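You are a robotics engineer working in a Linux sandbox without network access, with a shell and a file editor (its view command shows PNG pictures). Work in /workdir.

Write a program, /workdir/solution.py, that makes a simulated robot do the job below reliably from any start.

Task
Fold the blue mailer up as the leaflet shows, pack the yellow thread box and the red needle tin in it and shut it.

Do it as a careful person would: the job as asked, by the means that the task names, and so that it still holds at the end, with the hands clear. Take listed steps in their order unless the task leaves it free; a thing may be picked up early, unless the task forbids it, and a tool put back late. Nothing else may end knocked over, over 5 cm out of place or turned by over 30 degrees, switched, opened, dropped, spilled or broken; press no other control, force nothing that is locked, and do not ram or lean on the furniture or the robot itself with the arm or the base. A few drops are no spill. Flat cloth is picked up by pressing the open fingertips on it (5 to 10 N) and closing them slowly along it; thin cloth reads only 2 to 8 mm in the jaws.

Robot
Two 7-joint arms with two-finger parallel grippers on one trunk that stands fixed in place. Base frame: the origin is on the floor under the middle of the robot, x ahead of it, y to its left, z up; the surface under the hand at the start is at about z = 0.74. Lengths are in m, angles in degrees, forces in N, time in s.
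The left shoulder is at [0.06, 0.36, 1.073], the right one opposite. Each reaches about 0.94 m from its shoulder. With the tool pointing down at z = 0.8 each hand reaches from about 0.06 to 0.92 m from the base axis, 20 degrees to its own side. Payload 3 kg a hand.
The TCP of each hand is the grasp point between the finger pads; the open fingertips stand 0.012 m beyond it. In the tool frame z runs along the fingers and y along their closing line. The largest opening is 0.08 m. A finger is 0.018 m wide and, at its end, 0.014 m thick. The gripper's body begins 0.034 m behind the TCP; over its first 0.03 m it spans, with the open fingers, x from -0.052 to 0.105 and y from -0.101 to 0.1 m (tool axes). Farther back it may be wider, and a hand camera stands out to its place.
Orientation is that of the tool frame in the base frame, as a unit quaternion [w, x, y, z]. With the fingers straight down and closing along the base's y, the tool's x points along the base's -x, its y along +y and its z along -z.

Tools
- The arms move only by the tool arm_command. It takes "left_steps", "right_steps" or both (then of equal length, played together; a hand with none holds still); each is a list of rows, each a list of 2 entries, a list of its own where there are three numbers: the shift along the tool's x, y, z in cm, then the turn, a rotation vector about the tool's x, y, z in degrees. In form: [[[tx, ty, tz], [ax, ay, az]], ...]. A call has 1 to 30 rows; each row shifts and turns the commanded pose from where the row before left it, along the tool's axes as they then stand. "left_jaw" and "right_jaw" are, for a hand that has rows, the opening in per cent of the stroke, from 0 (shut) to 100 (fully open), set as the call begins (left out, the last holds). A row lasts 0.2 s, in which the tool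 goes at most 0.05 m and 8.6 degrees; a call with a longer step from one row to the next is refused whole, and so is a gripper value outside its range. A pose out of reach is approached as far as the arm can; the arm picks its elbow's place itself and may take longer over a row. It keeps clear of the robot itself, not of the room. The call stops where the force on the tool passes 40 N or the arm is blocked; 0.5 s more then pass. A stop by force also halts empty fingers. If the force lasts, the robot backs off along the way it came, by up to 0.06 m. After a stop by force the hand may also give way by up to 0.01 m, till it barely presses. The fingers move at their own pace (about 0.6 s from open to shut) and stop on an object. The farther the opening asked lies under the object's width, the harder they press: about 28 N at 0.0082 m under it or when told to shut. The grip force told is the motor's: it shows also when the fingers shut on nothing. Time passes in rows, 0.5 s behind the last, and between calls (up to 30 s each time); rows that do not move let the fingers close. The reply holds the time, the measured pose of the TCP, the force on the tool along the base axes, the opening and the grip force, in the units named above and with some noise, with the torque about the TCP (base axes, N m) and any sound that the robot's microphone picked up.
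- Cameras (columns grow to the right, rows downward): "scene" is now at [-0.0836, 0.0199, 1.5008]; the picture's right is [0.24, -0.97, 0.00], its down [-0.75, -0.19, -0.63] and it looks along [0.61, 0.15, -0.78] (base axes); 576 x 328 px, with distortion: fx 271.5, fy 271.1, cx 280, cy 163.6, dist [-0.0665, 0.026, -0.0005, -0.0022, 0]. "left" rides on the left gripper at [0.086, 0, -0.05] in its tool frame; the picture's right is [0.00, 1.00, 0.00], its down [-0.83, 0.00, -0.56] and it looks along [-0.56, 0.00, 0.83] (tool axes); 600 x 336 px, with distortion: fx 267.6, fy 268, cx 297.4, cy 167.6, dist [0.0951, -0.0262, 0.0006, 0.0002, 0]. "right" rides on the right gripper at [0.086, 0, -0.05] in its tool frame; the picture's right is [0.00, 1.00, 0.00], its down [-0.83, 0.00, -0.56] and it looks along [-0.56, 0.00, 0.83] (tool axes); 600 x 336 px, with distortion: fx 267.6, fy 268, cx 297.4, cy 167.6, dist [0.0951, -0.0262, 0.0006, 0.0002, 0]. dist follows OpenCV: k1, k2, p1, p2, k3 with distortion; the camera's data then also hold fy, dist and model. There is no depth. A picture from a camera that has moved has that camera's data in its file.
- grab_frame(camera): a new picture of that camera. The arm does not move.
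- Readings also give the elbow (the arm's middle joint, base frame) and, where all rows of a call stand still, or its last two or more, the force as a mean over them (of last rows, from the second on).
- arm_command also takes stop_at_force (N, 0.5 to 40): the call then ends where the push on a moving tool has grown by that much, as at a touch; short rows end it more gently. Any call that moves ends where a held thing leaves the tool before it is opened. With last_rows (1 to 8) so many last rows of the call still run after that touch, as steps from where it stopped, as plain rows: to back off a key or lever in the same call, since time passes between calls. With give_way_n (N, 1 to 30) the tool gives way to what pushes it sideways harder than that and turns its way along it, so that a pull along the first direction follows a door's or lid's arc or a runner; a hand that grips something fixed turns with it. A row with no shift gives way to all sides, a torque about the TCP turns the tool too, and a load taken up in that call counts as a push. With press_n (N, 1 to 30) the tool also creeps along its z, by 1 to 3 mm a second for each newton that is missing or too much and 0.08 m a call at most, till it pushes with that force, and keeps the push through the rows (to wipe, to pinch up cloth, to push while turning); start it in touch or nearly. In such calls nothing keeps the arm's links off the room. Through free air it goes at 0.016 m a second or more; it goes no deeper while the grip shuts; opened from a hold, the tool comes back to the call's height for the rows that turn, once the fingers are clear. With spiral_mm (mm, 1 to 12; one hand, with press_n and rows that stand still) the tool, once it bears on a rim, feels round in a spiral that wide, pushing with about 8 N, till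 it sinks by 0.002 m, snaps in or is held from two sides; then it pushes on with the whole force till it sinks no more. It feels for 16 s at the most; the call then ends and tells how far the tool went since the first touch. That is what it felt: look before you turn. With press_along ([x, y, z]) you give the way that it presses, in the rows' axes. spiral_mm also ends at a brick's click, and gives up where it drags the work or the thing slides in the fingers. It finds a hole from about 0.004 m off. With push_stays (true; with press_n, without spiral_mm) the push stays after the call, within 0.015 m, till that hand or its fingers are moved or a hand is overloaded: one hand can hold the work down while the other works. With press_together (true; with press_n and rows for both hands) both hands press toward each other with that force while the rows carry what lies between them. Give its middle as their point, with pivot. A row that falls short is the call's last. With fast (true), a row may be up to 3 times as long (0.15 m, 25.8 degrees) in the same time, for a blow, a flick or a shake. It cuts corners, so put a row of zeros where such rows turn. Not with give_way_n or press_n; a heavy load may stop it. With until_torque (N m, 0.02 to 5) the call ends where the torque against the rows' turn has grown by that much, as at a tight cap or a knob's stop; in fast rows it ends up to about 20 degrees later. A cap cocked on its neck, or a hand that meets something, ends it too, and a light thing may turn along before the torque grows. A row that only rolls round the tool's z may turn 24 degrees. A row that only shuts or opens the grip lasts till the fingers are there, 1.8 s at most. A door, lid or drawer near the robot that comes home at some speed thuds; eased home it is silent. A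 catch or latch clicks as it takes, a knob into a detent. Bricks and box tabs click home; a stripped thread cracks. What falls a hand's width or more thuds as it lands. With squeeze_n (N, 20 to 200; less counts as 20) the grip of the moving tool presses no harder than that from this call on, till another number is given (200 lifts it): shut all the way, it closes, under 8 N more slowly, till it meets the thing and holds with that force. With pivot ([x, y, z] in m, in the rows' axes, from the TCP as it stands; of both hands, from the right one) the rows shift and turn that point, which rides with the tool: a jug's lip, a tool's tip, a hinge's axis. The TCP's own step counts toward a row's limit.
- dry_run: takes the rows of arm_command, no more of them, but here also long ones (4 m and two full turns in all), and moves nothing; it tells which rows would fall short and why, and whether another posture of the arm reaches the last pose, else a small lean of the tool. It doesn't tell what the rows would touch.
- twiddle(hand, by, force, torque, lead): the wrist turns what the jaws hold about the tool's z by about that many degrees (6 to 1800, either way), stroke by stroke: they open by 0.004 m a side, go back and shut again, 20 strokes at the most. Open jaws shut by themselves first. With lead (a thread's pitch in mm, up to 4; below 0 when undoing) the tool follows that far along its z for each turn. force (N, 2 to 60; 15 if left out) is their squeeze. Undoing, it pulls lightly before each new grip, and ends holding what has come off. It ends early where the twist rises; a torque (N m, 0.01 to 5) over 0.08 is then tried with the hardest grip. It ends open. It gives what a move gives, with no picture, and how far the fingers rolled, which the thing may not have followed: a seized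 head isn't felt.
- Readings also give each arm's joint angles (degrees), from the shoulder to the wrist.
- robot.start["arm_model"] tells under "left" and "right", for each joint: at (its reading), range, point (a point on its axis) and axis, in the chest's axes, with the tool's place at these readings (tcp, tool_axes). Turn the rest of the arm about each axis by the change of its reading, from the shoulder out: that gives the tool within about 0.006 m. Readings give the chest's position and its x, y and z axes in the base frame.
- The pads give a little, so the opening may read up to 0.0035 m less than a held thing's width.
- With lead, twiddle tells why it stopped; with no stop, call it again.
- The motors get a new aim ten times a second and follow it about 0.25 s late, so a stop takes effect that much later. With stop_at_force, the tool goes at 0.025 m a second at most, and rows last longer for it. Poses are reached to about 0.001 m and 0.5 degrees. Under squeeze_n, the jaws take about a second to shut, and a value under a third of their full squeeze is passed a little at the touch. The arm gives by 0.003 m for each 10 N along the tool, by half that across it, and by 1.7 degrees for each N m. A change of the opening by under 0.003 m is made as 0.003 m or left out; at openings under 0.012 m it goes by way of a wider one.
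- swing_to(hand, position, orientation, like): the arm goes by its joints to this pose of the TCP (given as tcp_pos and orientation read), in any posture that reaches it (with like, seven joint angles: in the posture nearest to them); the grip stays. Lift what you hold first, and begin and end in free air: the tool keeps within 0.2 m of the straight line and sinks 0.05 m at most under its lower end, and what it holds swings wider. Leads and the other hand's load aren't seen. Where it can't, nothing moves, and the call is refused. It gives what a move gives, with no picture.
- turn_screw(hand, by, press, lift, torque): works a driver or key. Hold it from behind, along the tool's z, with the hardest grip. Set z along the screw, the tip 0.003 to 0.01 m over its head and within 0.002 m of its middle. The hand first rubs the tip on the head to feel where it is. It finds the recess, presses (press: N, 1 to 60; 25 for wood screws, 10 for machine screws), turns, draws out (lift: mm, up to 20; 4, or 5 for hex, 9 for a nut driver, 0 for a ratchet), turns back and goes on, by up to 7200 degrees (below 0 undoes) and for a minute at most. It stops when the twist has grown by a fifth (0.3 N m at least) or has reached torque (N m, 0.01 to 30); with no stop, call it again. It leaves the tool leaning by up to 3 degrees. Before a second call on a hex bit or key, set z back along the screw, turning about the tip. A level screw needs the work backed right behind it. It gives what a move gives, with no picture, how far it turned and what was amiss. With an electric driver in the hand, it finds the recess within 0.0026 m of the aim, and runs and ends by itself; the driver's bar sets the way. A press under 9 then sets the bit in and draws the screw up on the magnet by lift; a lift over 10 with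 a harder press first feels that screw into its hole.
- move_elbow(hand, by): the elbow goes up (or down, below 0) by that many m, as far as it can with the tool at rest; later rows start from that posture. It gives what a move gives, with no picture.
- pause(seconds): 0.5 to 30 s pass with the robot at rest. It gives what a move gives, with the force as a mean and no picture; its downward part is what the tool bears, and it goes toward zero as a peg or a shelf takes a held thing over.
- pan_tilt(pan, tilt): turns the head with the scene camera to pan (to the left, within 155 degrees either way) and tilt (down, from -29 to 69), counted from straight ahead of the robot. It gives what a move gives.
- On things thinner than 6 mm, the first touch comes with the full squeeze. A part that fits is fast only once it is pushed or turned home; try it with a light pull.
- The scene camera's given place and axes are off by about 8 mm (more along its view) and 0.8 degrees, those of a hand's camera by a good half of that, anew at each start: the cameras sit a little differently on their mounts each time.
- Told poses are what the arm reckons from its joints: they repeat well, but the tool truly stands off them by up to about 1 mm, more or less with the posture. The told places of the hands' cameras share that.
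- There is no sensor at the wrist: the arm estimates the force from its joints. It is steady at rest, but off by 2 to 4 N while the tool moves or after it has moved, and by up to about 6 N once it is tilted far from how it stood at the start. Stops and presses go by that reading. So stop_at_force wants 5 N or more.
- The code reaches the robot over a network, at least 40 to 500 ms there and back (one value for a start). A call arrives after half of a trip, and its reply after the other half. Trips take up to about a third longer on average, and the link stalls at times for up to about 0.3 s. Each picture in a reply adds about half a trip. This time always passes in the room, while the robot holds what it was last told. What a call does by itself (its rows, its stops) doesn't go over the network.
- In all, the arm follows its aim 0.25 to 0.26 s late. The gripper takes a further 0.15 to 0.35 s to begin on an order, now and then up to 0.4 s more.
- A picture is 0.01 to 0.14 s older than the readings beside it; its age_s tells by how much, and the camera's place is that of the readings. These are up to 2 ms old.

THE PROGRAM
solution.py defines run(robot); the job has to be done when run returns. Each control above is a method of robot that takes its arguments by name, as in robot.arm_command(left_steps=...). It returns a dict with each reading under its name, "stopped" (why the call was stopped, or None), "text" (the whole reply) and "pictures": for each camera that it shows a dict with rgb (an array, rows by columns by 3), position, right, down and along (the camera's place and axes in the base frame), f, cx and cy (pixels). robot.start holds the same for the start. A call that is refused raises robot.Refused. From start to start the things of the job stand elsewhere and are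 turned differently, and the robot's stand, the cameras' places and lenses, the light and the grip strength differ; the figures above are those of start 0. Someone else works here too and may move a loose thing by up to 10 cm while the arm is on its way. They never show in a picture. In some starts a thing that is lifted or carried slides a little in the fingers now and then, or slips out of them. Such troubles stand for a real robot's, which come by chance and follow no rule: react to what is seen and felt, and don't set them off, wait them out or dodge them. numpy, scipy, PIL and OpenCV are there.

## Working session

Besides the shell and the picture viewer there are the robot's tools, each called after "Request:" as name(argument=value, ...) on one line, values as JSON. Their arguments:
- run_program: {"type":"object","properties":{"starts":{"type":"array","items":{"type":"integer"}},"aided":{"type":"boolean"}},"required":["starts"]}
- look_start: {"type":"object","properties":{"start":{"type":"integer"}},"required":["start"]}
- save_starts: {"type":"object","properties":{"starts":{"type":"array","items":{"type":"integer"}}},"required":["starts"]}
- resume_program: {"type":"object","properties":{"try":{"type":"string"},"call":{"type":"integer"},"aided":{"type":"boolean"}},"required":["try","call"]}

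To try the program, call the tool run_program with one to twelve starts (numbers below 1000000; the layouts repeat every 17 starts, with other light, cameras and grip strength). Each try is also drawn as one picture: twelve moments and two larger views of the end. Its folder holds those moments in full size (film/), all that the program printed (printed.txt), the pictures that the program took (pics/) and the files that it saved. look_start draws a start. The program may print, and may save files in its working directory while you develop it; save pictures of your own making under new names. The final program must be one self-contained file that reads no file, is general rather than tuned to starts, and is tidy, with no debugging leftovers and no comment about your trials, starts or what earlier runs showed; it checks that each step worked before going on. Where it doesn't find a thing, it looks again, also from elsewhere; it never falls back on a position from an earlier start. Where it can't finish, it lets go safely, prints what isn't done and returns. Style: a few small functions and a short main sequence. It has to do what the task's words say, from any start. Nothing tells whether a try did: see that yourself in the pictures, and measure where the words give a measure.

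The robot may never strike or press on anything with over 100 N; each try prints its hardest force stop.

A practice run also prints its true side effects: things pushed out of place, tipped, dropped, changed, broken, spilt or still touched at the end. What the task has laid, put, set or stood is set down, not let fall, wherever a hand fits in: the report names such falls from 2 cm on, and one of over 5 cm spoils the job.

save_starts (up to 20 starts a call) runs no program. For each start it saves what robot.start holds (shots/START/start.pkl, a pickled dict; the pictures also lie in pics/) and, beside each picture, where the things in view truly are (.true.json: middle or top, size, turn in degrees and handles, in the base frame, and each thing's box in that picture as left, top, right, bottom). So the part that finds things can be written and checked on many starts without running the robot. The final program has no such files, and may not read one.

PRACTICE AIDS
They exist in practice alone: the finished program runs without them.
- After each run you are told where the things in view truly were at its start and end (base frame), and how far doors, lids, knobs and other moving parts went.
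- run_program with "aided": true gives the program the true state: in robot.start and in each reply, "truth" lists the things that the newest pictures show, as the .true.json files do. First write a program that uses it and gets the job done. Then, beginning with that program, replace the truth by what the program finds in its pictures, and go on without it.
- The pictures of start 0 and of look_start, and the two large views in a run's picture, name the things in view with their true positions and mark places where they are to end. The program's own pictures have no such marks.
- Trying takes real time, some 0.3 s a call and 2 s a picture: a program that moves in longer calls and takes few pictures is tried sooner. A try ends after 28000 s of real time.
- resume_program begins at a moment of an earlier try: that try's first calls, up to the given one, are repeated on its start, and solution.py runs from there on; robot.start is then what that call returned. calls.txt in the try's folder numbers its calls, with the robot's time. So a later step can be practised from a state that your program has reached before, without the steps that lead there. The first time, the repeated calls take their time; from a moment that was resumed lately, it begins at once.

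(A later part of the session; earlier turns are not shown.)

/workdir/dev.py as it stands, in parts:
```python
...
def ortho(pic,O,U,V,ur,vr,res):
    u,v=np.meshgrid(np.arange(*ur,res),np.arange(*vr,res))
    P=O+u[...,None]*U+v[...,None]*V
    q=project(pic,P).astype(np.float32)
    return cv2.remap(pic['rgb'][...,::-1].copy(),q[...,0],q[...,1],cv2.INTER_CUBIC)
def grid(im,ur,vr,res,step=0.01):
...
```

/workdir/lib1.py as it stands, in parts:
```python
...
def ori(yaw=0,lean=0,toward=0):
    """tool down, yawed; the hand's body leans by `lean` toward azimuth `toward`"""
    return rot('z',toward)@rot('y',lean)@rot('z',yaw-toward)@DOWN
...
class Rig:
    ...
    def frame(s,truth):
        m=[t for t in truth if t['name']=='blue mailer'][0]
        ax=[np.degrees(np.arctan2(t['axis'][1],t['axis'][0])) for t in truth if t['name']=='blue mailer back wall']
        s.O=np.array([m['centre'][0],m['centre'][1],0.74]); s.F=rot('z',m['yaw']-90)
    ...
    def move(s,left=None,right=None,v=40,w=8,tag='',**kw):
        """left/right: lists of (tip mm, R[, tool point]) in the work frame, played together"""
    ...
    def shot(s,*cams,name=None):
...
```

```bash
cd /workdir; cat $(ls -d runs/* | tail -1)/log.txt
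```

```text
  1 over       L [-44.5 -23.5 199.5] e[ 0.5  1.5 -0.5] f[ 0.7 -1.9  0.5] g0.0 R [145.1 -24.6 199.4] e[ 0.1  0.5 -0.6] f[ 1.3  0.6 -1. ] g0.0
  2 down       L [-44.4 -24.3  20.2] e[0.6 0.7 0.2] f[ 0.7 -0.   0.2] g0.0 R [145.3 -24.3  19.9] e[ 0.3  0.8 -0.1] f[-0.3  0.8 -0.7] g0.0
  3 down       L [-43.5 -24.9   6.7] e[1.5 0.1 6.6] f[-0.3  1.4 13.4] g0.0 R [144.9 -24.1   0.7] e[-0.2  0.9  0.7] f[-1.1  1.5  2.5] g0.0
  4 in         L [-44.3 -24.8   6.8] e[0.6 0.3 6.7] f[-3.9  4.5 13.9] g0.0 R [137.2 -24.9   0.7] e[2.1 0.2 0.7] f[ 7.3 -0.1 -0.3] g0.0
  5 arc10      L [-44.4 -24.9   6.9] e[0.6 0.1 6.9] f[-4.3  3.8 13.9] g0.0 R [136.3 -25.1  10.4] e[ 2.1 -0.  -0. ] f[ 7.9  0.8 -2.8] g0.0
  6   TRUE [-1.  -0.1  3. ] 0.0 1 F=5 B=1 Lid=-0 fe-=0 fe+=0 be-=0 be+=0 O-=0 O+=0 T-=-0 I-=-0 W-=0
  7 arc20      L [-44.7 -24.9   7.4] e[0.3 0.1 7.4] f[-4.8  3.8 14.8] g0.0 R [135.1 -25.4  21.1] e[ 3.6 -0.3  0.6] f[10.2  1.9 -1.5] g0.0
  8   TRUE [-0.9 -1.1  5. ] 0.0 4 F=8 B=4 Lid=-0 fe-=0 fe+=0 be-=0 be+=0 O-=1 O+=1 T-=-0 I-=-0 W-=0
  9 arc30      L [-45.2 -25.5   7.7] e[-0.2 -0.5  7.7] f[-6.5  3.9 15.4] g0.0 R [132.  -26.1  31.8] e[ 4.9 -1.1  1.8] f[12.4 -0.5 -2.2] g0.0
 10   TRUE [-1.9 -1.2  7. ] 0.0 5 F=13 B=6 Lid=0 fe-=0 fe+=0 be-=0 be+=0 O-=1 O+=1 T-=-0 I-=-0 W-=0
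 11 arc40      L [-45.7 -25.8   6.8] e[-0.7 -0.8  6.8] f[-6.3  2.9 13.8] g0.0 R [124.3 -26.2  40.4] e[ 3.2 -1.2  1.8] f[ 8.9 -1.3  0. ] g0.0
 12   TRUE [-1.9 -1.2  3. ] 0.0 1 F=34 B=1 Lid=0 fe-=0 fe+=0 be-=0 be+=0 O-=1 O+=1 T-=-0 I-=-0 W-=0
 13 off        L [-44.7 -26.2   6.6] e[ 0.3 -1.2  6.6] f[-3.8  1.3 13.2] g0.0 R [160.1 -24.   45.3] e[0.1 1.1 0.3] f[-0.7  1.1 -1.1] g0.0
 14   TRUE [-0.8 -2.1  1. ] 0.0 0 F=12 B=0 Lid=-0 fe-=-0 fe+=-0 be-=0 be+=0 O-=1 O+=1 T-=-0 I-=-0 W-=0
 15 down       L [-44.7 -26.2   6.6] e[ 0.3 -1.2  6.6] f[-3.2  0.8 12.3] g0.0 R [145.4 -24.3   0.6] e[0.4 0.8 0.6] f[ 1.4 -0.4  1.2] g0.0
 16 in         L [-44.7 -26.2   6.6] e[ 0.3 -1.2  6.6] f[-3.2  1.  12.5] g0.0 R [135.9 -24.6   0.9] e[0.9 0.4 0.9] f[ 5.  -1.3  1.9] g0.0
   STOP stopped in row 12 (left hand): the force on the tool passed its limit at 40 N (the readings are from after the stop); the commanded pose is now the measured one
 17 arc        L [-44.9 -26.2   7.1] e[ 0.1 -1.2  7.1] f[-0.9 -1.   1.6] g10.0 R [117.3 -25.6  32.2] e[0. 0. 0.] f[ 0.6 -0.2  0.6] g0.0
 18   TRUE [-17.9  -1.6   1. ] 0.0 0 F=16 B=0 Lid=-0 fe-=-0 fe+=-0 be-=0 be+=0 O-=0 O+=0 T-=-0 I-=-0 W-=0
 19 push60     L [-44.8 -26.1   6.8] e[ 0.2 -1.1  6.8] f[-1.4 -0.9  1.3] g0.0 R [ 91.3 -25.1  24.9] e[ 0.3 -0.  -0.1] f[1.7 1.2 0.5] g0.0
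 20   TRUE [-17.9  -1.6   1. ] 0.0 0 F=16 B=0 Lid=-0 fe-=-0 fe+=-0 be-=0 be+=0 O-=0 O+=0 T-=-0 I-=-0 W-=0
 21 off        L [-45.1 -26.5   6.8] e[-0.1 -1.5  6.8] f[-0.6 -1.8  1.1] g0.0 R [125.2 -23.9  10.1] e[0.2 1.1 0.1] f[-0.1  1.  -0.9] g0.0
 22   TRUE [-13.9  -2.2   1. ] 0.0 0 F=12 B=-0 Lid=0 fe-=-0 fe+=-0 be-=0 be+=0 O-=0 O+=0 T-=-0 I-=-0 W-=0
 23 push90     L [-48.6 -27.6   8.3] e[-3.8 -2.5  8.2] f[-9.9 -1.9  5.5] g0.0 R [ 78.8 -26.1  24.3] e[ 2.2 -1.1 -0.7] f[11.6  0.2 -6.2] g0.0
 24   TRUE [-52.1  -1.5   2. ] -1.0 0 F=17 B=-0 Lid=-0 fe-=-0 fe+=-0 be-=0 be+=0 O-=0 O+=0 T-=-0 T+=-0 I-=-0
 25 off        L [-44.7 -26.1   6.9] e[ 0.3 -1.1  6.9] f[-2.5 -1.3  5.8] g0.0 R [124.9 -24.6  10.3] e[-0.2  0.4  0.3] f[-0.6  0.7  0.7] g0.0
 26   TRUE [-52.1  -1.5   2. ] -1.0 0 F=17 B=-0 Lid=0 fe-=-0 fe+=-0 be-=0 be+=0 O-=0 O+=0 T-=-0 T+=-0 I-=-0
 29   TRUE [-52.1  -1.5   2. ] -1.0 0 F=17 B=-0 Lid=0 fe-=-0 be-=0 be+=0 O-=0 O+=0 T-=-0 I-=-0 I+=-0 W-=0 W+=0
```

```bash
cd /workdir; cat >> dev.py <<'E'
import glob
def truth(s):
    seen={}
    for f in sorted(glob.glob(f'shots/{s}/pics/*.true.json')):
        for t in json.load(open(f))['things']: seen[t['name']]=t
    return seen
def start(s): return pickle.load(open(f'shots/{s}/start.pkl','rb'))
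def ray(pic,px):
    K=np.array([[pic['f'],0,pic['cx']],[0,pic['fy'],pic['cy']],[0,0,1]])
    n=cv2.undistortPoints(np.array(px,float).reshape(-1,1,2),K,np.array(pic['dist'],float)).reshape(-1,2)
    return n[:,:1]*pic['right']+n[:,1:]*pic['down']+pic['along']
def onz(pic,px,z):
    d=ray(pic,px); return pic['position']+d*((z-pic['position'][2])/d[:,2:])
E
python3 - <<'E'
from dev import *
out=[]
for s in (10,13):
  for z in (0.74,1.005):
    p=start(s)['pictures']['scene']
    ur,vr,res=(-0.6,0.85),(-1.1,-0.1),0.0017
    im=ortho(p,np.array([0,0,z]),np.array([0,-1.,0]),np.array([-1.,0,0]),ur,vr,res)
    out.append(grid(im,ur,vr,res,0.04))
cv2.imwrite('pics/a.png',np.vstack([np.hstack(out[:2]),np.hstack(out[2:])]))
E
```

```text
(no output)
```

View /workdir/pics/a.png

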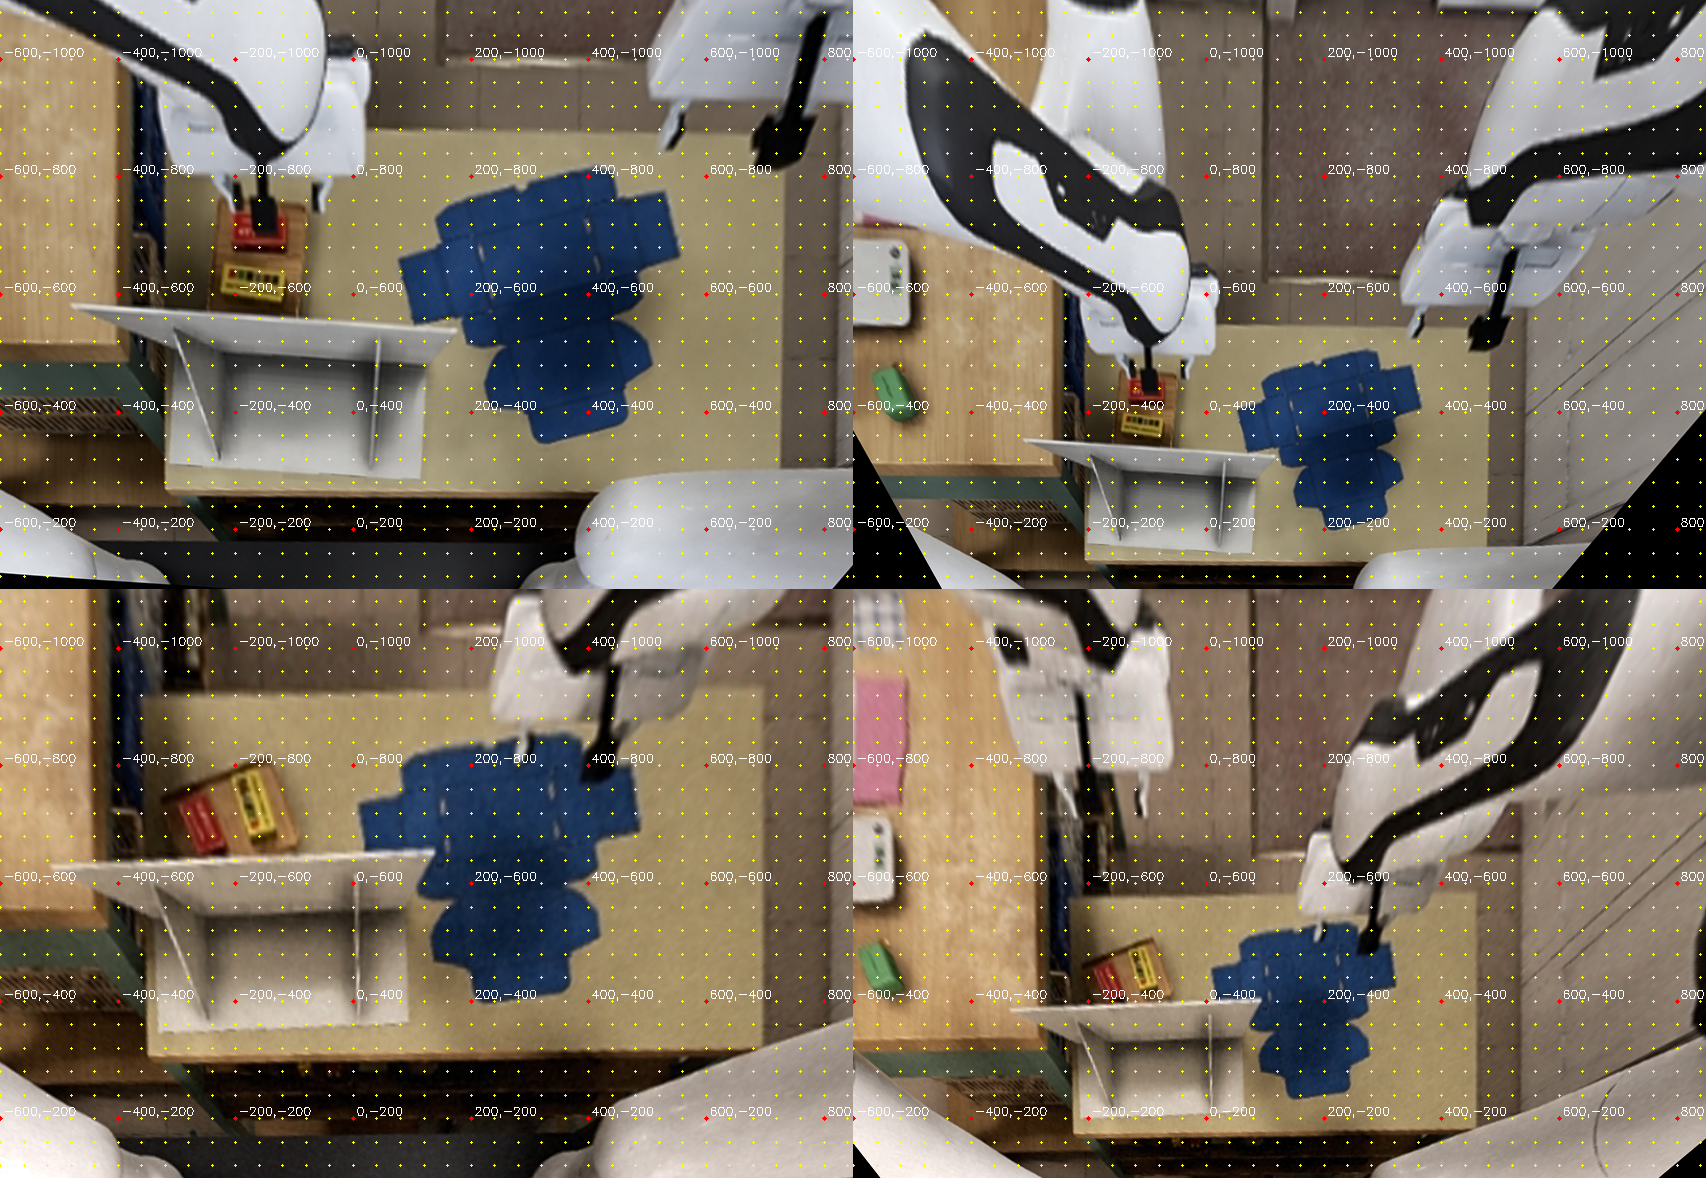

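```bash
cd /workdir; cat > model.py <<'E'
"""Offline kinematic stand-in for the robot: IK, joint limits, clearances (dev only)."""
import numpy as np, pickle
from scipy.spatial.transform import Rotation as Rot
from scipy.spatial import cKDTree
def dh(a,d,al,th):
    ca,sa,ct,st=np.cos(al),np.sin(al),np.cos(th),np.sin(th)
    return np.array([[ct,-st,0,a],[st*ca,ct*ca,-sa,-d*sa],[st*sa,ct*sa,ca,d*ca],[0,0,0,1]])
P=np.pi/2
DH=[(0,.333,0),(0,0,-P),(0,.316,P),(.0825,0,P),(-.0825,.384,-P),(0,0,P),(.088,0,P)]
LO=np.array([-164,-99,-164,6,-164,-33,-209.]);HI=np.array([164,99,164,174,164,179,119.])
def sgn(h): s=1 if h=='right' else -1; return np.array([s,1,s,-1,s,-1,s])
def frames(h,j):
    q=np.radians(np.array(j)*sgn(h)+[0,0,0,0,0,180,0])
    T=np.eye(4);T[:3,3]=[.06,.36 if h=='left' else -.36,.74];out=[]
    for (a,d,al),t in zip(DH,q): T=T@dh(a,d,al,t); out.append(T)
    out.append(T@dh(0,.207,0,np.pi)); return out
def ik(h,j,p,R,it=30):
    j=np.array(j,float)
    for _ in range(it):
        F=frames(h,j);T=F[-1]
        e=np.r_[p-T[:3,3],0.3*Rot.from_matrix(R@T[:3,:3].T).as_rotvec()]
        if np.linalg.norm(e)<2e-4: break
        J=np.array([np.r_[np.cross(f[:3,2],T[:3,3]-f[:3,3]),0.3*f[:3,2]]*s for f,s in zip(F[:7],sgn(h))]).T
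        for k in range(2):
            dq=np.degrees(J.T@np.linalg.solve(J@J.T+1e-4*np.eye(6),e))
            bad=((j+dq>HI)|(j+dq<[-164,-99,-164,27,-164,-33,-209]))
            if not bad.any(): break
            J[:,bad]=0
        dq*=min(1,10/max(1e-9,abs(dq).max()))
        j=np.clip(j+dq,LO,HI)
    return j,np.linalg.norm(e)
def line(a,b,r,n): return [(*(np.array(a)+(np.array(b)-a)*t),r) for t in np.linspace(0,1,n)]
LINKS={1:line([0,0,-.06],[0,0,.06],.065,3)+line([0,0,0],[0,-.2,0],.06,5),
 2:line([0,0,-.2],[0,0,-.06],.06,4)+line([.0825,0,0],[.0825,.06,0],.055,2),
 3:line([0,0,0],[0,0,.06],.055,2)+line([-.0825,.06,0],[-.0825,.12,0],.06,2),
 4:line([0,0,-.26],[0,0.02,-.2],.057,3)+line([0,.06,-.19],[0,.09,-.06],.035,6)+line([0,.05,0],[0,.08,0],.05,2),
 5:line([0,0,0],[0,0,.01],.05,1)+line([.088,-.01,0],[.088,.04,0],.047,3)+[(.044,0,0,.045)],
 6:line([0,0,.045],[0,0,.07],.044,2)}
def box(lo,hi,r):
    ax=[np.linspace(a+r,b-r,max(1,int(np.ceil((b-a-2*r)/(1.2*r)))+1)) for a,b in zip(lo,hi)]
    G=np.stack(np.meshgrid(*ax),-1).reshape(-1,3); return np.c_[G,np.full(len(G),r)]
BODY=np.vstack([box([-21,-101,-112],[21,101,-34],8),box([-52,-17,-83],[-20,17,-48],5),box([-20,-90,-150],[20,90,-110],15),
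   [(93,0,-66,20)],line([25,0,-92],[80,0,-70],8,6)])/1000
def fingers(g):
    o=[]
    for s in (1,-1):
        for lo,hi in (([-9,0,-6],[9,14,12]),([-9,6,-16],[9,20,-6]),([-10,12,-34],[10,26,-16])):
            b=box(lo,hi,3); b[:,1]=s*(b[:,1]+g*500); o.append(b)
    return np.vstack(o)/1000
def spheres(h,j,g):
    F=frames(h,j);parts={}
    tf=lambda T,S:np.c_[np.array(S)[:,:3]@T[:3,:3].T+T[:3,3],np.array(S)[:,3]]
    parts['arm']=np.vstack([tf(F[k],S) for k,S in LINKS.items()]);parts['body']=tf(F[7],BODY);parts['fing']=tf(F[7],fingers(g))
    return parts
def gap(A,B):
    d=np.linalg.norm(A[:,None,:3]-B[None,:,:3],axis=2)-A[:,3:]-B[:,3]; return d.min()
def leaflet_pts(c,yaw):
    t,y=np.meshgrid(np.linspace(0,1,30),np.linspace(-.21,.21,43))
    Q=np.stack([.096-.129*t,y,.265*t],-1).reshape(-1,3)
    return Q@Rot.from_euler('z',yaw-90,degrees=True).as_matrix().T+[c[0],c[1],.74]
def cloud_gap(tree,S): return (tree.query(S[:,:3])[0]-S[:,3]).min()
if __name__=='__main__':
    d=pickle.load(open('shots/0/start.pkl','rb'))
    for h in ('left','right'):
        T=frames(h,d[h+'_joint angles'])[-1]; print(T.round(3),d[h+'_tcp_pos'])
    print(frames('left',[10.9, 16.6, 13.0, 112.2, 69.3, 50.5, -114.1])[-1].round(3))
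E
python3 model.py
cat > exp.py <<'E'
def arcpts(hinge,r,a0,a1,step=4):
    return [(r*np.cos(np.radians(a)),r*np.sin(np.radians(a))) for a in np.linspace(a0,a1,int(abs(a1-a0)/step)+2)[1:]]
def run(robot):
    g=Rig(robot); g.frame(robot.start['truth'])
    RL=ori(-45,22,135)
    RR=ori(90)
    V=-45
    g.move(left=[((-10,50,200),RL)],right=[((145,V,200),RR)],left_jaw=100,right_jaw=0,tag='over')
    g.move(left=[((-10,50,20),RL)],right=[((145,V,20),RR)],tag='down')
    g.move(left=[((-10,50,-2),RL)],right=[((145,V,0),RR)],v=8,tag='down')
    g.move(right=[((135,V,0),RR)],v=4,tag='in')
    r=60
    def arc(a): return ((61.5+r*np.cos(np.radians(a))+13.5,V,r*np.sin(np.radians(a))-a/10),RR)
    g.move(right=[arc(b) for b in np.linspace(0,20,8)[1:]],tag=f'arc20'); g.shot('scene')
    g.move(right=[arc(b) for b in np.linspace(20,50,8)[1:]],tag=f'arc50'); g.shot('scene')
    g.move(left=[((-10,50,15),RL),((-30,60,15),RL)],tag='shift');g.move(left=[((-30,60,-1),RL)],v=6,tag='shift')
    def at(a,h=42): return ((61.5+h/np.tan(np.radians(a))+1.5+13.5,V,h),RR)
    for a in (70,90,110,125):
        h=42 if a<120 else 38
        g.move(right=[at(a,h)],v=8,tag=f'push{a}'); g.shot('scene')
        g.move(right=[at(a-35,h-10)],v=10,tag='off'); g.shot('scene')
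    robot.pause(seconds=20); g.shot('scene','left','right')
    g.move(right=[((130,V,100),RR),((20,V,100),RR),((20,V,40),RR)],tag='behind')
    for a in (90,70):
        g.move(right=[((61.5+40/np.tan(np.radians(a))-1.5-13.5,V,40),RR)],v=8,tag=f'unfold{a}'); g.shot('scene')
        g.move(right=[((20,V,40),RR)],v=8,tag=f'off'); g.shot('scene')
E
cat lib1.py exp.py > solution.py
```

```text
[[-1.     0.003  0.003  0.463]
 [ 0.003  1.     0.001  0.326]
 [-0.003  0.001 -1.     0.995]
 [ 0.     0.     0.     1.   ]] [0.463, 0.3267, 0.9946]
[[-1.     0.    -0.001  0.671]
 [ 0.     1.     0.001 -0.166]
 [ 0.001  0.001 -1.     0.98 ]
 [ 0.     0.     0.     1.   ]] [0.6711, -0.1666, 0.9796]
[[-4.000e-03  1.000e+00  1.000e-03  6.200e-01]
 [ 5.610e-01  3.000e-03 -8.280e-01  9.000e-03]
 [-8.280e-01 -3.000e-03 -5.610e-01  1.033e+00]
 [ 0.000e+00  0.000e+00  0.000e+00  1.000e+00]]
```

Request:
run_program(starts=[8], aided=true)

```text
start 8: the program ran to its end; ended at 59 s after 39 calls; force stops 0; side effects: mend box is still touched; mend box back is still touched; mend box right side is still touched; picture: runs/007_start8/film.png
truly, at the start (base frame, m): blue mailer middle [0.589, -0.159, 0.741], turned 85.0 degrees; yellow thread box middle [0.545, 0.286, 0.754], turned 113.0 degrees; blue mailer inside top [0.585, -0.159, 0.743], turned 85.0 degrees; red needle tin middle [0.626, 0.325, 0.753], turned 120.0 degrees; mailer leaflet middle [0.328, 0.241, 0.873], turned 93.0 degrees; blue mailer front wall middle [0.681, -0.166, 0.741], turned to 0.0 degrees (shut 90.0, open 0.0); blue mailer back wall middle [0.496, -0.152, 0.741], turned to -0.0 degrees (shut 90.0, open 0.0); blue mailer left outer wall middle [0.578, -0.289, 0.741], turned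 to 0.0 degrees (shut 90.0, open 0.0); blue mailer left front ear middle [0.67, -0.288, 0.741], turned to -0.0 degrees (shut 90.0, open 0.0); blue mailer right outer wall middle [0.599, -0.029, 0.741], turned to 0.0 degrees (shut 90.0, open 0.0); blue mailer left wall top middle [0.576, -0.323, 0.741], turned to 0.0 degrees (shut 90.0, open 0.0); blue mailer left back ear middle [0.488, -0.274, 0.741], turned to 0.0 degrees (shut 90.0, open 0.0); posting tray middle [0.586, 0.305, 0.746], turned 116.0 degrees; blue mailer right front ear middle [0.69, -0.044, 0.741], turned to -0.0 degrees (shut 90.0, open 0.0); blue mailer right back ear middle [0.507, -0.03, 0.741], turned to 0.0 degrees (shut 90.0, open 0.0); blue mailer right wall top middle [0.602, 0.005, 0.741], turned to 0.0 degrees (shut 90.0, open 0.0)
truly, at the end (base frame, m): blue mailer middle [0.582, -0.16, 0.741], turned 83.0 degrees; yellow thread box middle [0.545, 0.286, 0.754], turned 113.0 degrees; blue mailer inside top [0.578, -0.159, 0.743], turned 83.0 degrees; red needle tin middle [0.626, 0.325, 0.753], turned 120.0 degrees; blue mailer right outer wall middle [0.598, -0.031, 0.741], turned to 0.0 degrees (shut 90.0, open 0.0); blue mailer front wall middle [0.673, -0.171, 0.751], turned to 17.7 degrees (shut 90.0, open 0.0); blue mailer right back ear middle [0.506, -0.027, 0.742], turned to 0.0 degrees (shut 90.0, open 0.0); blue mailer back wall middle [0.49, -0.148, 0.741], turned to 0.0 degrees (shut 90.0, open 0.0); blue mailer left outer wall middle [0.566, -0.289, 0.742], turned to 0.0 degrees (shut 90.0, open 0.0); blue mailer left front ear middle [0.657, -0.292, 0.751], turned to -0.0 degrees (shut 90.0, open 0.0); blue mailer right front ear middle [0.687, -0.049, 0.751], turned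 to 0.0 degrees (shut 90.0, open 0.0); blue mailer left wall top middle [0.562, -0.323, 0.742], turned to 0.0 degrees (shut 90.0, open 0.0); blue mailer left back ear middle [0.476, -0.27, 0.742], turned to 0.0 degrees (shut 90.0, open 0.0); blue mailer right lid wing middle [0.412, -0.027, 0.742], turned to 0.0 degrees (shut 90.0, open 0.0); blue mailer left inner wall middle [0.558, -0.357, 0.742], turned to 0.0 degrees (shut 90.0, open 0.0); blue mailer lid middle [0.399, -0.137, 0.741], turned to -0.0 degrees (shut 90.0, open 0.0)
truly, parts that move: blue mailer front wall turns from 90 (shut) to 0 (open) degrees: 0 at the start, 0 to 44.1 on the way, 17.7 at the end; blue mailer back wall turns from 90 (shut) to 0 (open) degrees: -0 at the start, -0 to -0 on the way, 0 at the end; blue mailer left outer wall turns from 90 (shut) to 0 (open) degrees: 0 at the start, 0 to 0 on the way, 0 at the end; blue mailer left front ear turns from 90 (shut) to 0 (open) degrees: -0 at the start, -0 to -0 on the way, -0 at the end; blue mailer right outer wall turns from 90 (shut) to 0 (open) degrees: 0 at the start, 0 to 0 on the way, 0 at the end; blue mailer left wall top turns from 90 (shut) to 0 (open) degrees: 0 at the start, 0 to 0 on the way, 0 at the end; blue mailer left back ear turns from 90 (shut) to 0 (open) degrees: 0 at the start, 0 to 0 on the way, 0 at the end; blue mailer right front ear turns from 90 (shut) to 0 (open) degrees: -0 at the start, -0 to -0 on the way, 0 at the end
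```

```bash
cd /workdir; cat $(ls -d runs/* | tail -1)/log.txt
```

```text
  1 over       L [ -9.3  49.6 200.1] e[ 0.7 -0.4  0.1] f[-0.4 -1.1  0.9] g80.0 R [144.5 -44.1 200.5] e[-0.5  0.8  0.5] f[ 0.7  1.2 -0.6] g0.0
  2 down       L [-9.1 51.4 19.4] e[ 1.   1.4 -0.6] f[-0.4 -1.1  0.8] g80.0 R [145.2 -44.6  19.5] e[ 0.2  0.4 -0.5] f[ 0.5 -1.  -1. ] g0.0
  3 down       L [-9.7 50.1  6.2] e[0.3 0.1 8.2] f[-4.6  2.7 17.1] g80.0 R [145.1 -44.5   0.7] e[0.1 0.5 0.7] f[ 2.1 -0.1  1.5] g0.0
  4 in         L [-10.   49.9   6.2] e[-0.  -0.   8.2] f[-4.5  2.6 16.9] g80.0 R [137.2 -45.9   1. ] e[ 2.1 -0.9  1. ] f[ 8.9 -0.9 -0.2] g0.0
  5 arc20      L [-10.2  49.5   6.1] e[-0.2 -0.4  8.1] f[-5.7  2.7 17.7] g80.0 R [134.2 -47.1  17.6] e[ 2.7 -2.1 -0.9] f[ 8.6 -2.7 -4.4] g0.0
  6   TRUE [-0.9 -1.1  2. ] 0.0 0 F=16 B=0 Lid=-0 fe-=0 fe+=0 be+=0 O-=0 O+=0 T-=-0 T+=-0 I+=-0 W+=0
  7 arc50      L [-10.3  49.4   6.1] e[-0.3 -0.5  8.1] f[-5.5  2.4 17.3] g80.0 R [118.4 -47.4  44.4] e[ 4.7 -2.5  3.4] f[11.9 -3.2  3.7] g0.0
  8   TRUE [-0.9 -1.1  1. ] -1.0 0 F=44 B=0 Lid=-0 fe-=0 fe+=0 be+=0 O-=0 O+=0 T-=-0 T+=-0 I+=-0 W+=0
  9 shift      L [-29.2  61.2  15. ] e[ 0.7  1.2 -0. ] f[-0.3 -1.9  0.9] g80.0 R [113.9 -45.   40.4] e[ 0.3 -0.  -0.6] f[ 0.4 -0.1 -1.4] g0.0
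 10 shift      L [-29.1  60.4   6.1] e[0.9 0.5 7.1] f[-3.1  2.7 16.6] g80.0 R [113.4 -44.8  40.8] e[-0.1  0.2 -0.2] f[ 0.4 -0.2 -1.4] g0.0
 11 push70     L [-29.1  60.4   6.1] e[0.9 0.5 7.1] f[-3.   2.8 16.2] g80.0 R [ 91.5 -44.9  41.9] e[-0.3  0.1 -0.1] f[ 0.2  0.6 -1.1] g0.0
 12   TRUE [-7.  -0.6  1. ] -2.0 0 F=18 B=0 Lid=-0 fe-=-0 fe+=0 be+=0 O-=0 O+=0 T-=0 T+=0 I+=0 W+=0
 13 off        L [-29.1  60.4   6.1] e[0.9 0.5 7.1] f[-3.5  2.9 16.9] g80.0 R [122.  -44.4  31.7] e[-0.2  0.6 -0.3] f[-0.2 -0.6  0.3] g0.0
 14   TRUE [-7.  -0.6  1. ] -2.0 0 F=18 B=0 Lid=-0 fe-=-0 fe+=0 be+=0 O-=0 O+=0 T-=0 T+=0 I+=0 W+=0
 15 push90     L [-29.1  60.4   6.1] e[0.9 0.5 7.1] f[-2.7  2.4 15.7] g80.0 R [ 76.2 -45.   42.5] e[-0.3 -0.   0.5] f[ 0.6  1.  -0.3] g0.0
 16   TRUE [-7.  -0.6  1. ] -2.0 0 F=18 B=0 Lid=-0 fe-=-0 fe+=0 be+=0 O-=0 O+=0 T-=0 T+=0 I+=0 W+=0
 17 off        L [-29.1  60.4   6.1] e[0.9 0.5 7.1] f[-3.7  2.8 16.9] g80.0 R [ 99.3 -44.6  32.2] e[0.5 0.4 0.2] f[-0.6  1.9 -1.4] g0.0
 18   TRUE [-7.  -0.6  1. ] -2.0 0 F=18 B=0 Lid=-0 fe-=-0 fe+=0 be+=0 O-=0 O+=0 T-=0 T+=0 I+=0 W+=0
 19 push110    L [-29.1  60.3   6.1] e[0.9 0.4 7.1] f[-2.8  2.9 16.1] g80.0 R [ 61.7 -44.7  42.4] e[0.5 0.3 0.4] f[-0.3 -0.7 -2.7] g0.0
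 20   TRUE [-7.  -0.6  1. ] -2.0 0 F=18 B=0 Lid=-0 fe-=-0 fe+=0 be+=0 O-=0 O+=0 T-=0 T+=0 I+=0 W+=0
 21 off        L [-29.1  60.3   6.1] e[0.9 0.4 7.1] f[-3.2  2.4 16.6] g80.0 R [ 85.2 -45.   32.3] e[ 0.2 -0.   0.3] f[-0.2  0.8 -0.3] g0.0
 22   TRUE [-7.  -0.6  1. ] -2.0 0 F=18 B=0 Lid=-0 fe-=-0 fe+=0 be+=0 O-=0 O+=0 T-=0 T+=0 I+=0 W+=0
 23 push125    L [-29.1  60.3   6.1] e[0.9 0.4 7.1] f[-2.8  2.7 16.1] g80.0 R [ 50.9 -45.2  38.3] e[ 1.  -0.2  0.3] f[ 0.8  1.2 -0.8] g0.0
 24   TRUE [-7.  -0.6  1. ] -2.0 0 F=18 B=0 Lid=-0 fe-=-0 fe+=0 be+=0 O-=0 O+=0 T-=0 T+=0 I+=0 W+=0
 25 off        L [-29.1  60.3   6.1] e[0.9 0.4 7.1] f[-3.3  2.6 16.7] g80.0 R [ 76.5 -44.7  27.7] e[-0.   0.3 -0.3] f[-0.4  1.1 -1.6] g0.0
 26   TRUE [-6.9 -1.6  1. ] -2.0 0 F=18 B=0 Lid=-0 fe-=-0 fe+=0 be+=0 O-=0 O+=0 T-=0 T+=0 I+=0 W+=0
 29   TRUE [-6.9 -1.6  1. ] -2.0 0 F=18 B=0 Lid=-0 fe-=-0 fe+=0 be-=0 be+=0 O-=0 O+=0 T-=0 I-=0 W+=0
 30 behind     L [-28.8  60.1   6.1] e[1.1 0.2 7.1] f[-2.3  1.6 15.9] g80.0 R [ 20.  -44.8  39.8] e[-0.   0.2 -0.2] f[-0.3  0.2 -0.4] g0.0
 31 unfold90   L [-28.8  60.1   6.1] e[1.1 0.2 7.1] f[-2.7  2.1 16.3] g80.0 R [ 46.6 -44.6  40.1] e[0.2 0.4 0.1] f[ 1.2  0.6 -1.2] g0.0
 32   TRUE [-6.9 -1.6  1. ] -2.0 0 F=18 B=0 Lid=-0 fe-=-0 fe+=0 be-=0 be+=0 O-=0 O+=0 T-=0 I-=0 W+=0
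 33 off        L [-28.8  60.1   6.1] e[1.1 0.2 7.1] f[-2.2  2.  15.6] g80.0 R [ 20.3 -45.   40.2] e[ 0.3 -0.   0.2] f[ 2.8 -0.4 -0.4] g0.0
 34   TRUE [-6.9 -1.6  1. ] -2.0 0 F=18 B=0 Lid=-0 fe-=-0 fe+=0 be-=0 be+=0 O-=0 O+=0 T-=0 I-=0 W+=0
 35 unfold70   L [-28.8  60.1   6.1] e[1.1 0.2 7.1] f[-3.3  2.3 17. ] g80.0 R [ 61.7 -44.6  40.2] e[0.7 0.3 0.2] f[-0.7  0.1 -0.3] g0.0
 36   TRUE [-6.9 -1.6  1. ] -2.0 0 F=18 B=0 Lid=-0 fe-=-0 fe+=0 be-=0 be+=0 O-=0 O+=0 T-=0 I-=0 W+=0
 37 off        L [-28.8  60.1   6.1] e[1.1 0.2 7.1] f[-2.8  2.4 16.4] g80.0 R [ 21.  -44.7  40.3] e[1.  0.3 0.3] f[ 0.9  1.  -0.2] g0.0
 38   TRUE [-6.9 -1.6  1. ] -2.0 0 F=18 B=0 Lid=-0 fe-=-0 fe+=0 be-=0 be+=0 O-=0 O+=0 T-=0 I-=0 W+=0
```

```bash
cd /workdir; cat > exp.py <<'E'
def run(robot):
    g=Rig(robot); g.frame(robot.start['truth'])
    RL=ori(-45,22,135)
    RR=ori(90)
    V=-45
    g.move(left=[((-25,55,200),RL)],right=[((145,V,200),RR)],left_jaw=100,right_jaw=0,tag='over')
    g.move(left=[((-25,55,20),RL)],right=[((145,V,20),RR)],tag='down')
    g.move(left=[((-25,55,-3),RL)],right=[((145,V,0),RR)],v=8,tag='down')
    g.move(right=[((135,V,0),RR)],v=4,tag='in')
    r=60
    def arc(a): return ((61.5+r*np.cos(np.radians(a))+13.5+a/50,V,r*np.sin(np.radians(a))-a/30),RR)
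    g.move(right=[arc(b) for b in np.linspace(0,35,10)[1:]],tag=f'arc35'); g.shot('scene')
    g.move(right=[arc(b) for b in np.linspace(35,70,10)[1:]],tag=f'arc70'); g.shot('scene')
    def at(a,h=42): return ((61.5+h/np.tan(np.radians(a))+1.5+13.5,V,h),RR)
    for a in (90,115,130):
        h=45 if a<120 else 40
        g.move(right=[at(a,h)],v=8,tag=f'push{a}'); g.shot('scene')
        g.move(right=[at(a-40,h-10)],v=10,tag='off'); g.shot('scene')
    robot.pause(seconds=20); g.shot('scene')
    g.move(right=[((130,V,100),RR),((15,V,100),RR),((15,V,40),RR)],tag='behind')
    for a in (75,55):
        g.move(right=[((61.5+35/np.tan(np.radians(a))-1.5-13.5,V,35),RR)],v=8,tag=f'unfold{a}'); g.shot('scene')
        g.move(right=[((20,V,40),RR)],v=8,tag=f'off'); g.shot('scene')
E
cat lib1.py exp.py > solution.py
```

```text
(no output)
```

Request:
run_program(starts=[8], aided=true)

```text
start 8: the program ran to its end; ended at 55 s after 31 calls; force stops 0; side effects: mend box is still touched; mend box back is still touched; mend box right side is still touched; picture: runs/008_start8/film.png
truly, at the start (base frame, m): blue mailer middle [0.589, -0.159, 0.741], turned 85.0 degrees; yellow thread box middle [0.545, 0.286, 0.754], turned 113.0 degrees; blue mailer inside top [0.585, -0.159, 0.743], turned 85.0 degrees; red needle tin middle [0.626, 0.325, 0.753], turned 120.0 degrees; mailer leaflet middle [0.328, 0.241, 0.873], turned 93.0 degrees; blue mailer front wall middle [0.681, -0.166, 0.741], turned to 0.0 degrees (shut 90.0, open 0.0); blue mailer back wall middle [0.496, -0.152, 0.741], turned to -0.0 degrees (shut 90.0, open 0.0); blue mailer left outer wall middle [0.578, -0.289, 0.741], turned to 0.0 degrees (shut 90.0, open 0.0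); blue mailer left front ear middle [0.67, -0.288, 0.741], turned to -0.0 degrees (shut 90.0, open 0.0); blue mailer right outer wall middle [0.599, -0.029, 0.741], turned to 0.0 degrees (shut 90.0, open 0.0); blue mailer left wall top middle [0.576, -0.323, 0.741], turned to 0.0 degrees (shut 90.0, open 0.0); blue mailer left back ear middle [0.488, -0.274, 0.741], turned to 0.0 degrees (shut 90.0, open 0.0); posting tray middle [0.586, 0.305, 0.746], turned 116.0 degrees; blue mailer right front ear middle [0.69, -0.044, 0.741], turned to -0.0 degrees (shut 90.0, open 0.0); blue mailer right back ear middle [0.507, -0.03, 0.741], turned to 0.0 degrees (shut 90.0, open 0.0); blue mailer right wall top middle [0.602, 0.005, 0.741], turned to 0.0 degrees (shut 90.0, open 0.0)
truly, at the end (base frame, m): blue mailer middle [0.587, -0.162, 0.741], turned 84.0 degrees; yellow thread box middle [0.545, 0.286, 0.754], turned 113.0 degrees; blue mailer inside top [0.583, -0.161, 0.743], turned 84.0 degrees; red needle tin middle [0.626, 0.325, 0.753], turned 120.0 degrees; blue mailer right outer wall middle [0.601, -0.033, 0.741], turned to 0.0 degrees (shut 90.0, open 0.0); blue mailer front wall middle [0.668, -0.171, 0.765], turned to 50.1 degrees (shut 90.0, open 0.0); blue mailer back wall middle [0.494, -0.152, 0.741], turned to 0.0 degrees (shut 90.0, open 0.0); blue mailer right back ear middle [0.509, -0.03, 0.742], turned to 0.0 degrees (shut 90.0, open 0.0); blue mailer left front ear middle [0.654, -0.292, 0.765], turned to 0.0 degrees (shut 90.0, open 0.0); blue mailer left outer wall middle [0.573, -0.291, 0.742], turned to 0.0 degrees (shut 90.0, open 0.0); blue mailer right wall top middle [0.605, 0.002, 0.742], turned to 0.0 degrees (shut 90.0, open 0.0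); blue mailer right front ear middle [0.68, -0.049, 0.765], turned to 1.3 degrees (shut 90.0, open 0.0); blue mailer left wall top middle [0.569, -0.326, 0.742], turned to -0.0 degrees (shut 90.0, open 0.0); blue mailer right inner wall middle [0.609, 0.036, 0.742], turned to -0.0 degrees (shut 90.0, open 0.0); blue mailer left back ear middle [0.483, -0.273, 0.742], turned to 0.0 degrees (shut 90.0, open 0.0); blue mailer left inner wall middle [0.565, -0.36, 0.742], turned to -0.0 degrees (shut 90.0, open 0.0)
truly, parts that move: blue mailer front wall turns from 90 (shut) to 0 (open) degrees: 0 at the start, 0 to 128.3 on the way, 50.1 at the end; blue mailer back wall turns from 90 (shut) to 0 (open) degrees: -0 at the start, -0 to -0 on the way, 0 at the end; blue mailer left outer wall turns from 90 (shut) to 0 (open) degrees: 0 at the start, 0 to 0 on the way, 0 at the end; blue mailer left front ear turns from 90 (shut) to 0 (open) degrees: -0 at the start, -0 to -0 on the way, 0 at the end; blue mailer right outer wall turns from 90 (shut) to 0 (open) degrees: 0 at the start, 0 to 0 on the way, 0 at the end; blue mailer left wall top turns from 90 (shut) to 0 (open) degrees: 0 at the start, 0 to 0 on the way, -0 at the end; blue mailer left back ear turns from 90 (shut) to 0 (open) degrees: 0 at the start, 0 to 0 on the way, 0 at the end; blue mailer right front ear turns from 90 (shut) to 0 (open) degrees: -0 at the start, -1.3 to 1.3 on the way, 1.3 at the end
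```

```bash
cd /workdir; cat $(ls -d runs/* | tail -1)/log.txt | sed 's/ Lid=.*//'
```

```text
  1 over       L [-24.9  54.5 199.6] e[ 0.2 -0.6 -0.3] f[-0.5 -0.5  1.3] g80.0 R [144.4 -44.3 200. ] e[-0.6  0.6 -0. ] f[ 0.6  1.3 -0.9] g0.0
  2 down       L [-24.5  55.2  20.4] e[0.5 0.1 0.4] f[-1.3 -0.7  0.7] g80.0 R [144.6 -44.6  19.8] e[-0.4  0.3 -0.2] f[ 1.  -0.5  0.3] g0.0
  3 down       L [-24.2  55.6   6.2] e[0.8 0.6 9.2] f[-4.8  2.6 19.3] g80.0 R [145.1 -44.5   0.7] e[0.1 0.5 0.7] f[0.9 0.1 1.7] g0.0
  4 in         L [-24.4  55.3   6.2] e[0.6 0.3 9.2] f[-5.5  3.  19.5] g80.0 R [137.4 -46.2   1. ] e[ 2.3 -1.2  1. ] f[ 8.5 -2.  -0.7] g0.0
  5 arc35      L [-24.7  55.1   6.2] e[0.3 0.1 9.2] f[-5.3  3.3 19.5] g80.0 R [127.4 -47.4  33.8] e[ 2.5 -2.4  0.6] f[ 9.6 -2.9 -1.9] g0.0
  6   TRUE [-0.8 -2.1  1. ] 0.0 0 F=32 B=0
  7 arc70      L [-24.7  55.1   6.2] e[0.3 0.1 9.2] f[-5.5  3.1 19.4] g80.0 R [100.2 -47.2  58.2] e[ 3.2 -2.3  4.2] f[ 8.9 -3.7  6. ] g0.0
  8   TRUE [-0.8 -2.1  1. ] 0.0 0 F=66 B=0
  9 push90     L [-24.7  55.1   6.2] e[0.3 0.1 9.2] f[-5.3  3.  19.5] g80.0 R [ 77.6 -45.   47.5] e[ 1.1 -0.   2.5] f[ 5.5 -1.   3.8] g0.0
 10   TRUE [-0.8 -2.1  1. ] 0.0 0 F=88 B=0
 11 off        L [-24.7  55.1   6.2] e[0.3 0.1 9.2] f[-5.4  3.  19.5] g80.0 R [106.9 -45.3  38.3] e[ 1.1 -0.4  3.3] f[ 3.5 -1.2  6.6] g0.0
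 12   TRUE [-0.8 -2.1  1. ] 0.0 0 F=60 B=0
 13 push115    L [-24.6  54.5   6.1] e[ 0.4 -0.5  9.1] f[-5.4  2.8 19.2] g79.8 R [ 56.4 -45.5  43.9] e[ 0.9 -0.6 -1.1] f[ 5.8  1.  -2.7] g0.0
 14   TRUE [-0.8 -2.1  2. ] -1.0 0 F=114 B=0
 15 off        L [-24.5  54.5   6.1] e[ 0.5 -0.5  9.1] f[-5.6  2.7 19.5] g79.8 R [ 85.5 -44.4  35.4] e[-0.4  0.6  0.4] f[0.6 0.6 2.6] g0.0
 16   TRUE [-0.8 -2.1  1. ] -1.0 0 F=87 B=0
 17 push130    L [-24.9  53.8   6.2] e[ 0.1 -1.1  9.2] f[-5.1  1.8 18.4] g79.8 R [ 43.  -45.2  40. ] e[-0.  -0.2  0. ] f[ 5.8  1.5 -0.5] g0.0
 18   TRUE [-2.7 -3.3  1. ] -2.0 0 F=128 B=0 fe-=0 fe+=-1 be-=0 be+=0 O-=0 O+=0 T-=-0 T+=0 I+=-0 W+=0
 19 off        L [-24.9  53.8   6.2] e[ 0.1 -1.1  9.2] f[-5.4  1.6 19.1] g79.8 R [ 76.  -44.7  30.3] e[-0.5  0.3  0.3] f[0.  0.  0.7] g0.0
 20   TRUE [-2.7 -3.3  1. ] -2.0 0 F=97 B=0
 21   TRUE [-2.7 -3.3  1. ] -2.0 0 F=97 B=0
 22 behind     L [-24.6  53.7   6.2] e[ 0.4 -1.2  9.2] f[-5.3  1.1 18.9] g79.8 R [ 14.8 -44.4  39.4] e[-0.2  0.5 -0.6] f[-0.6  0.1  0.4] g0.0
 23 unfold75   L [-24.5  53.7   6.2] e[ 0.5 -1.2  9.2] f[-5.   1.2 18.7] g79.8 R [ 54.9 -44.6  34.2] e[-1.   0.3 -0.8] f[-1.4  0.3  1.1] g0.0
 24   TRUE [-1.7 -3.2  1. ] -1.0 0 F=65 B=0
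 25 off        L [-24.5  53.8   6.2] e[ 0.5 -1.2  9.2] f[-4.3  0.6 18.2] g79.8 R [ 18.9 -44.8  39.3] e[-1.1  0.2 -0.7] f[ 2.7 -1.  -1.6] g0.0
 26   TRUE [-1.7 -3.2  1. ] -1.0 0 F=65 B=0 fe-=0 fe+=1 be-=0 be+=0 O-=0 O+=0 T-=-0 T+=0 I-=-0 I+=-0
 27 unfold55   L [-24.4  53.7   6.2] e[ 0.6 -1.3  9.2] f[-5.2  1.  19.2] g79.8 R [ 70.9 -44.9  34.6] e[-0.1  0.  -0.4] f[-1.1  0.7  0.5] g0.0
 28   TRUE [-1.7 -3.2  1. ] -1.0 0 F=50 B=0
 29 off        L [-24.4  53.7   6.2] e[ 0.6 -1.3  9.2] f[-4.2  0.9 18.4] g79.8 R [ 19.2 -45.   39.9] e[-0.8 -0.1 -0.1] f[ 3.   0.1 -0.3] g0.0
 30   TRUE [-1.7 -3.2  1. ] -1.0 0 F=50 B=0 fe-=0 fe+=1 be-=0 be+=0 O-=0 O+=0 T-=-0 T+=0 I-=-0 I+=-0
```

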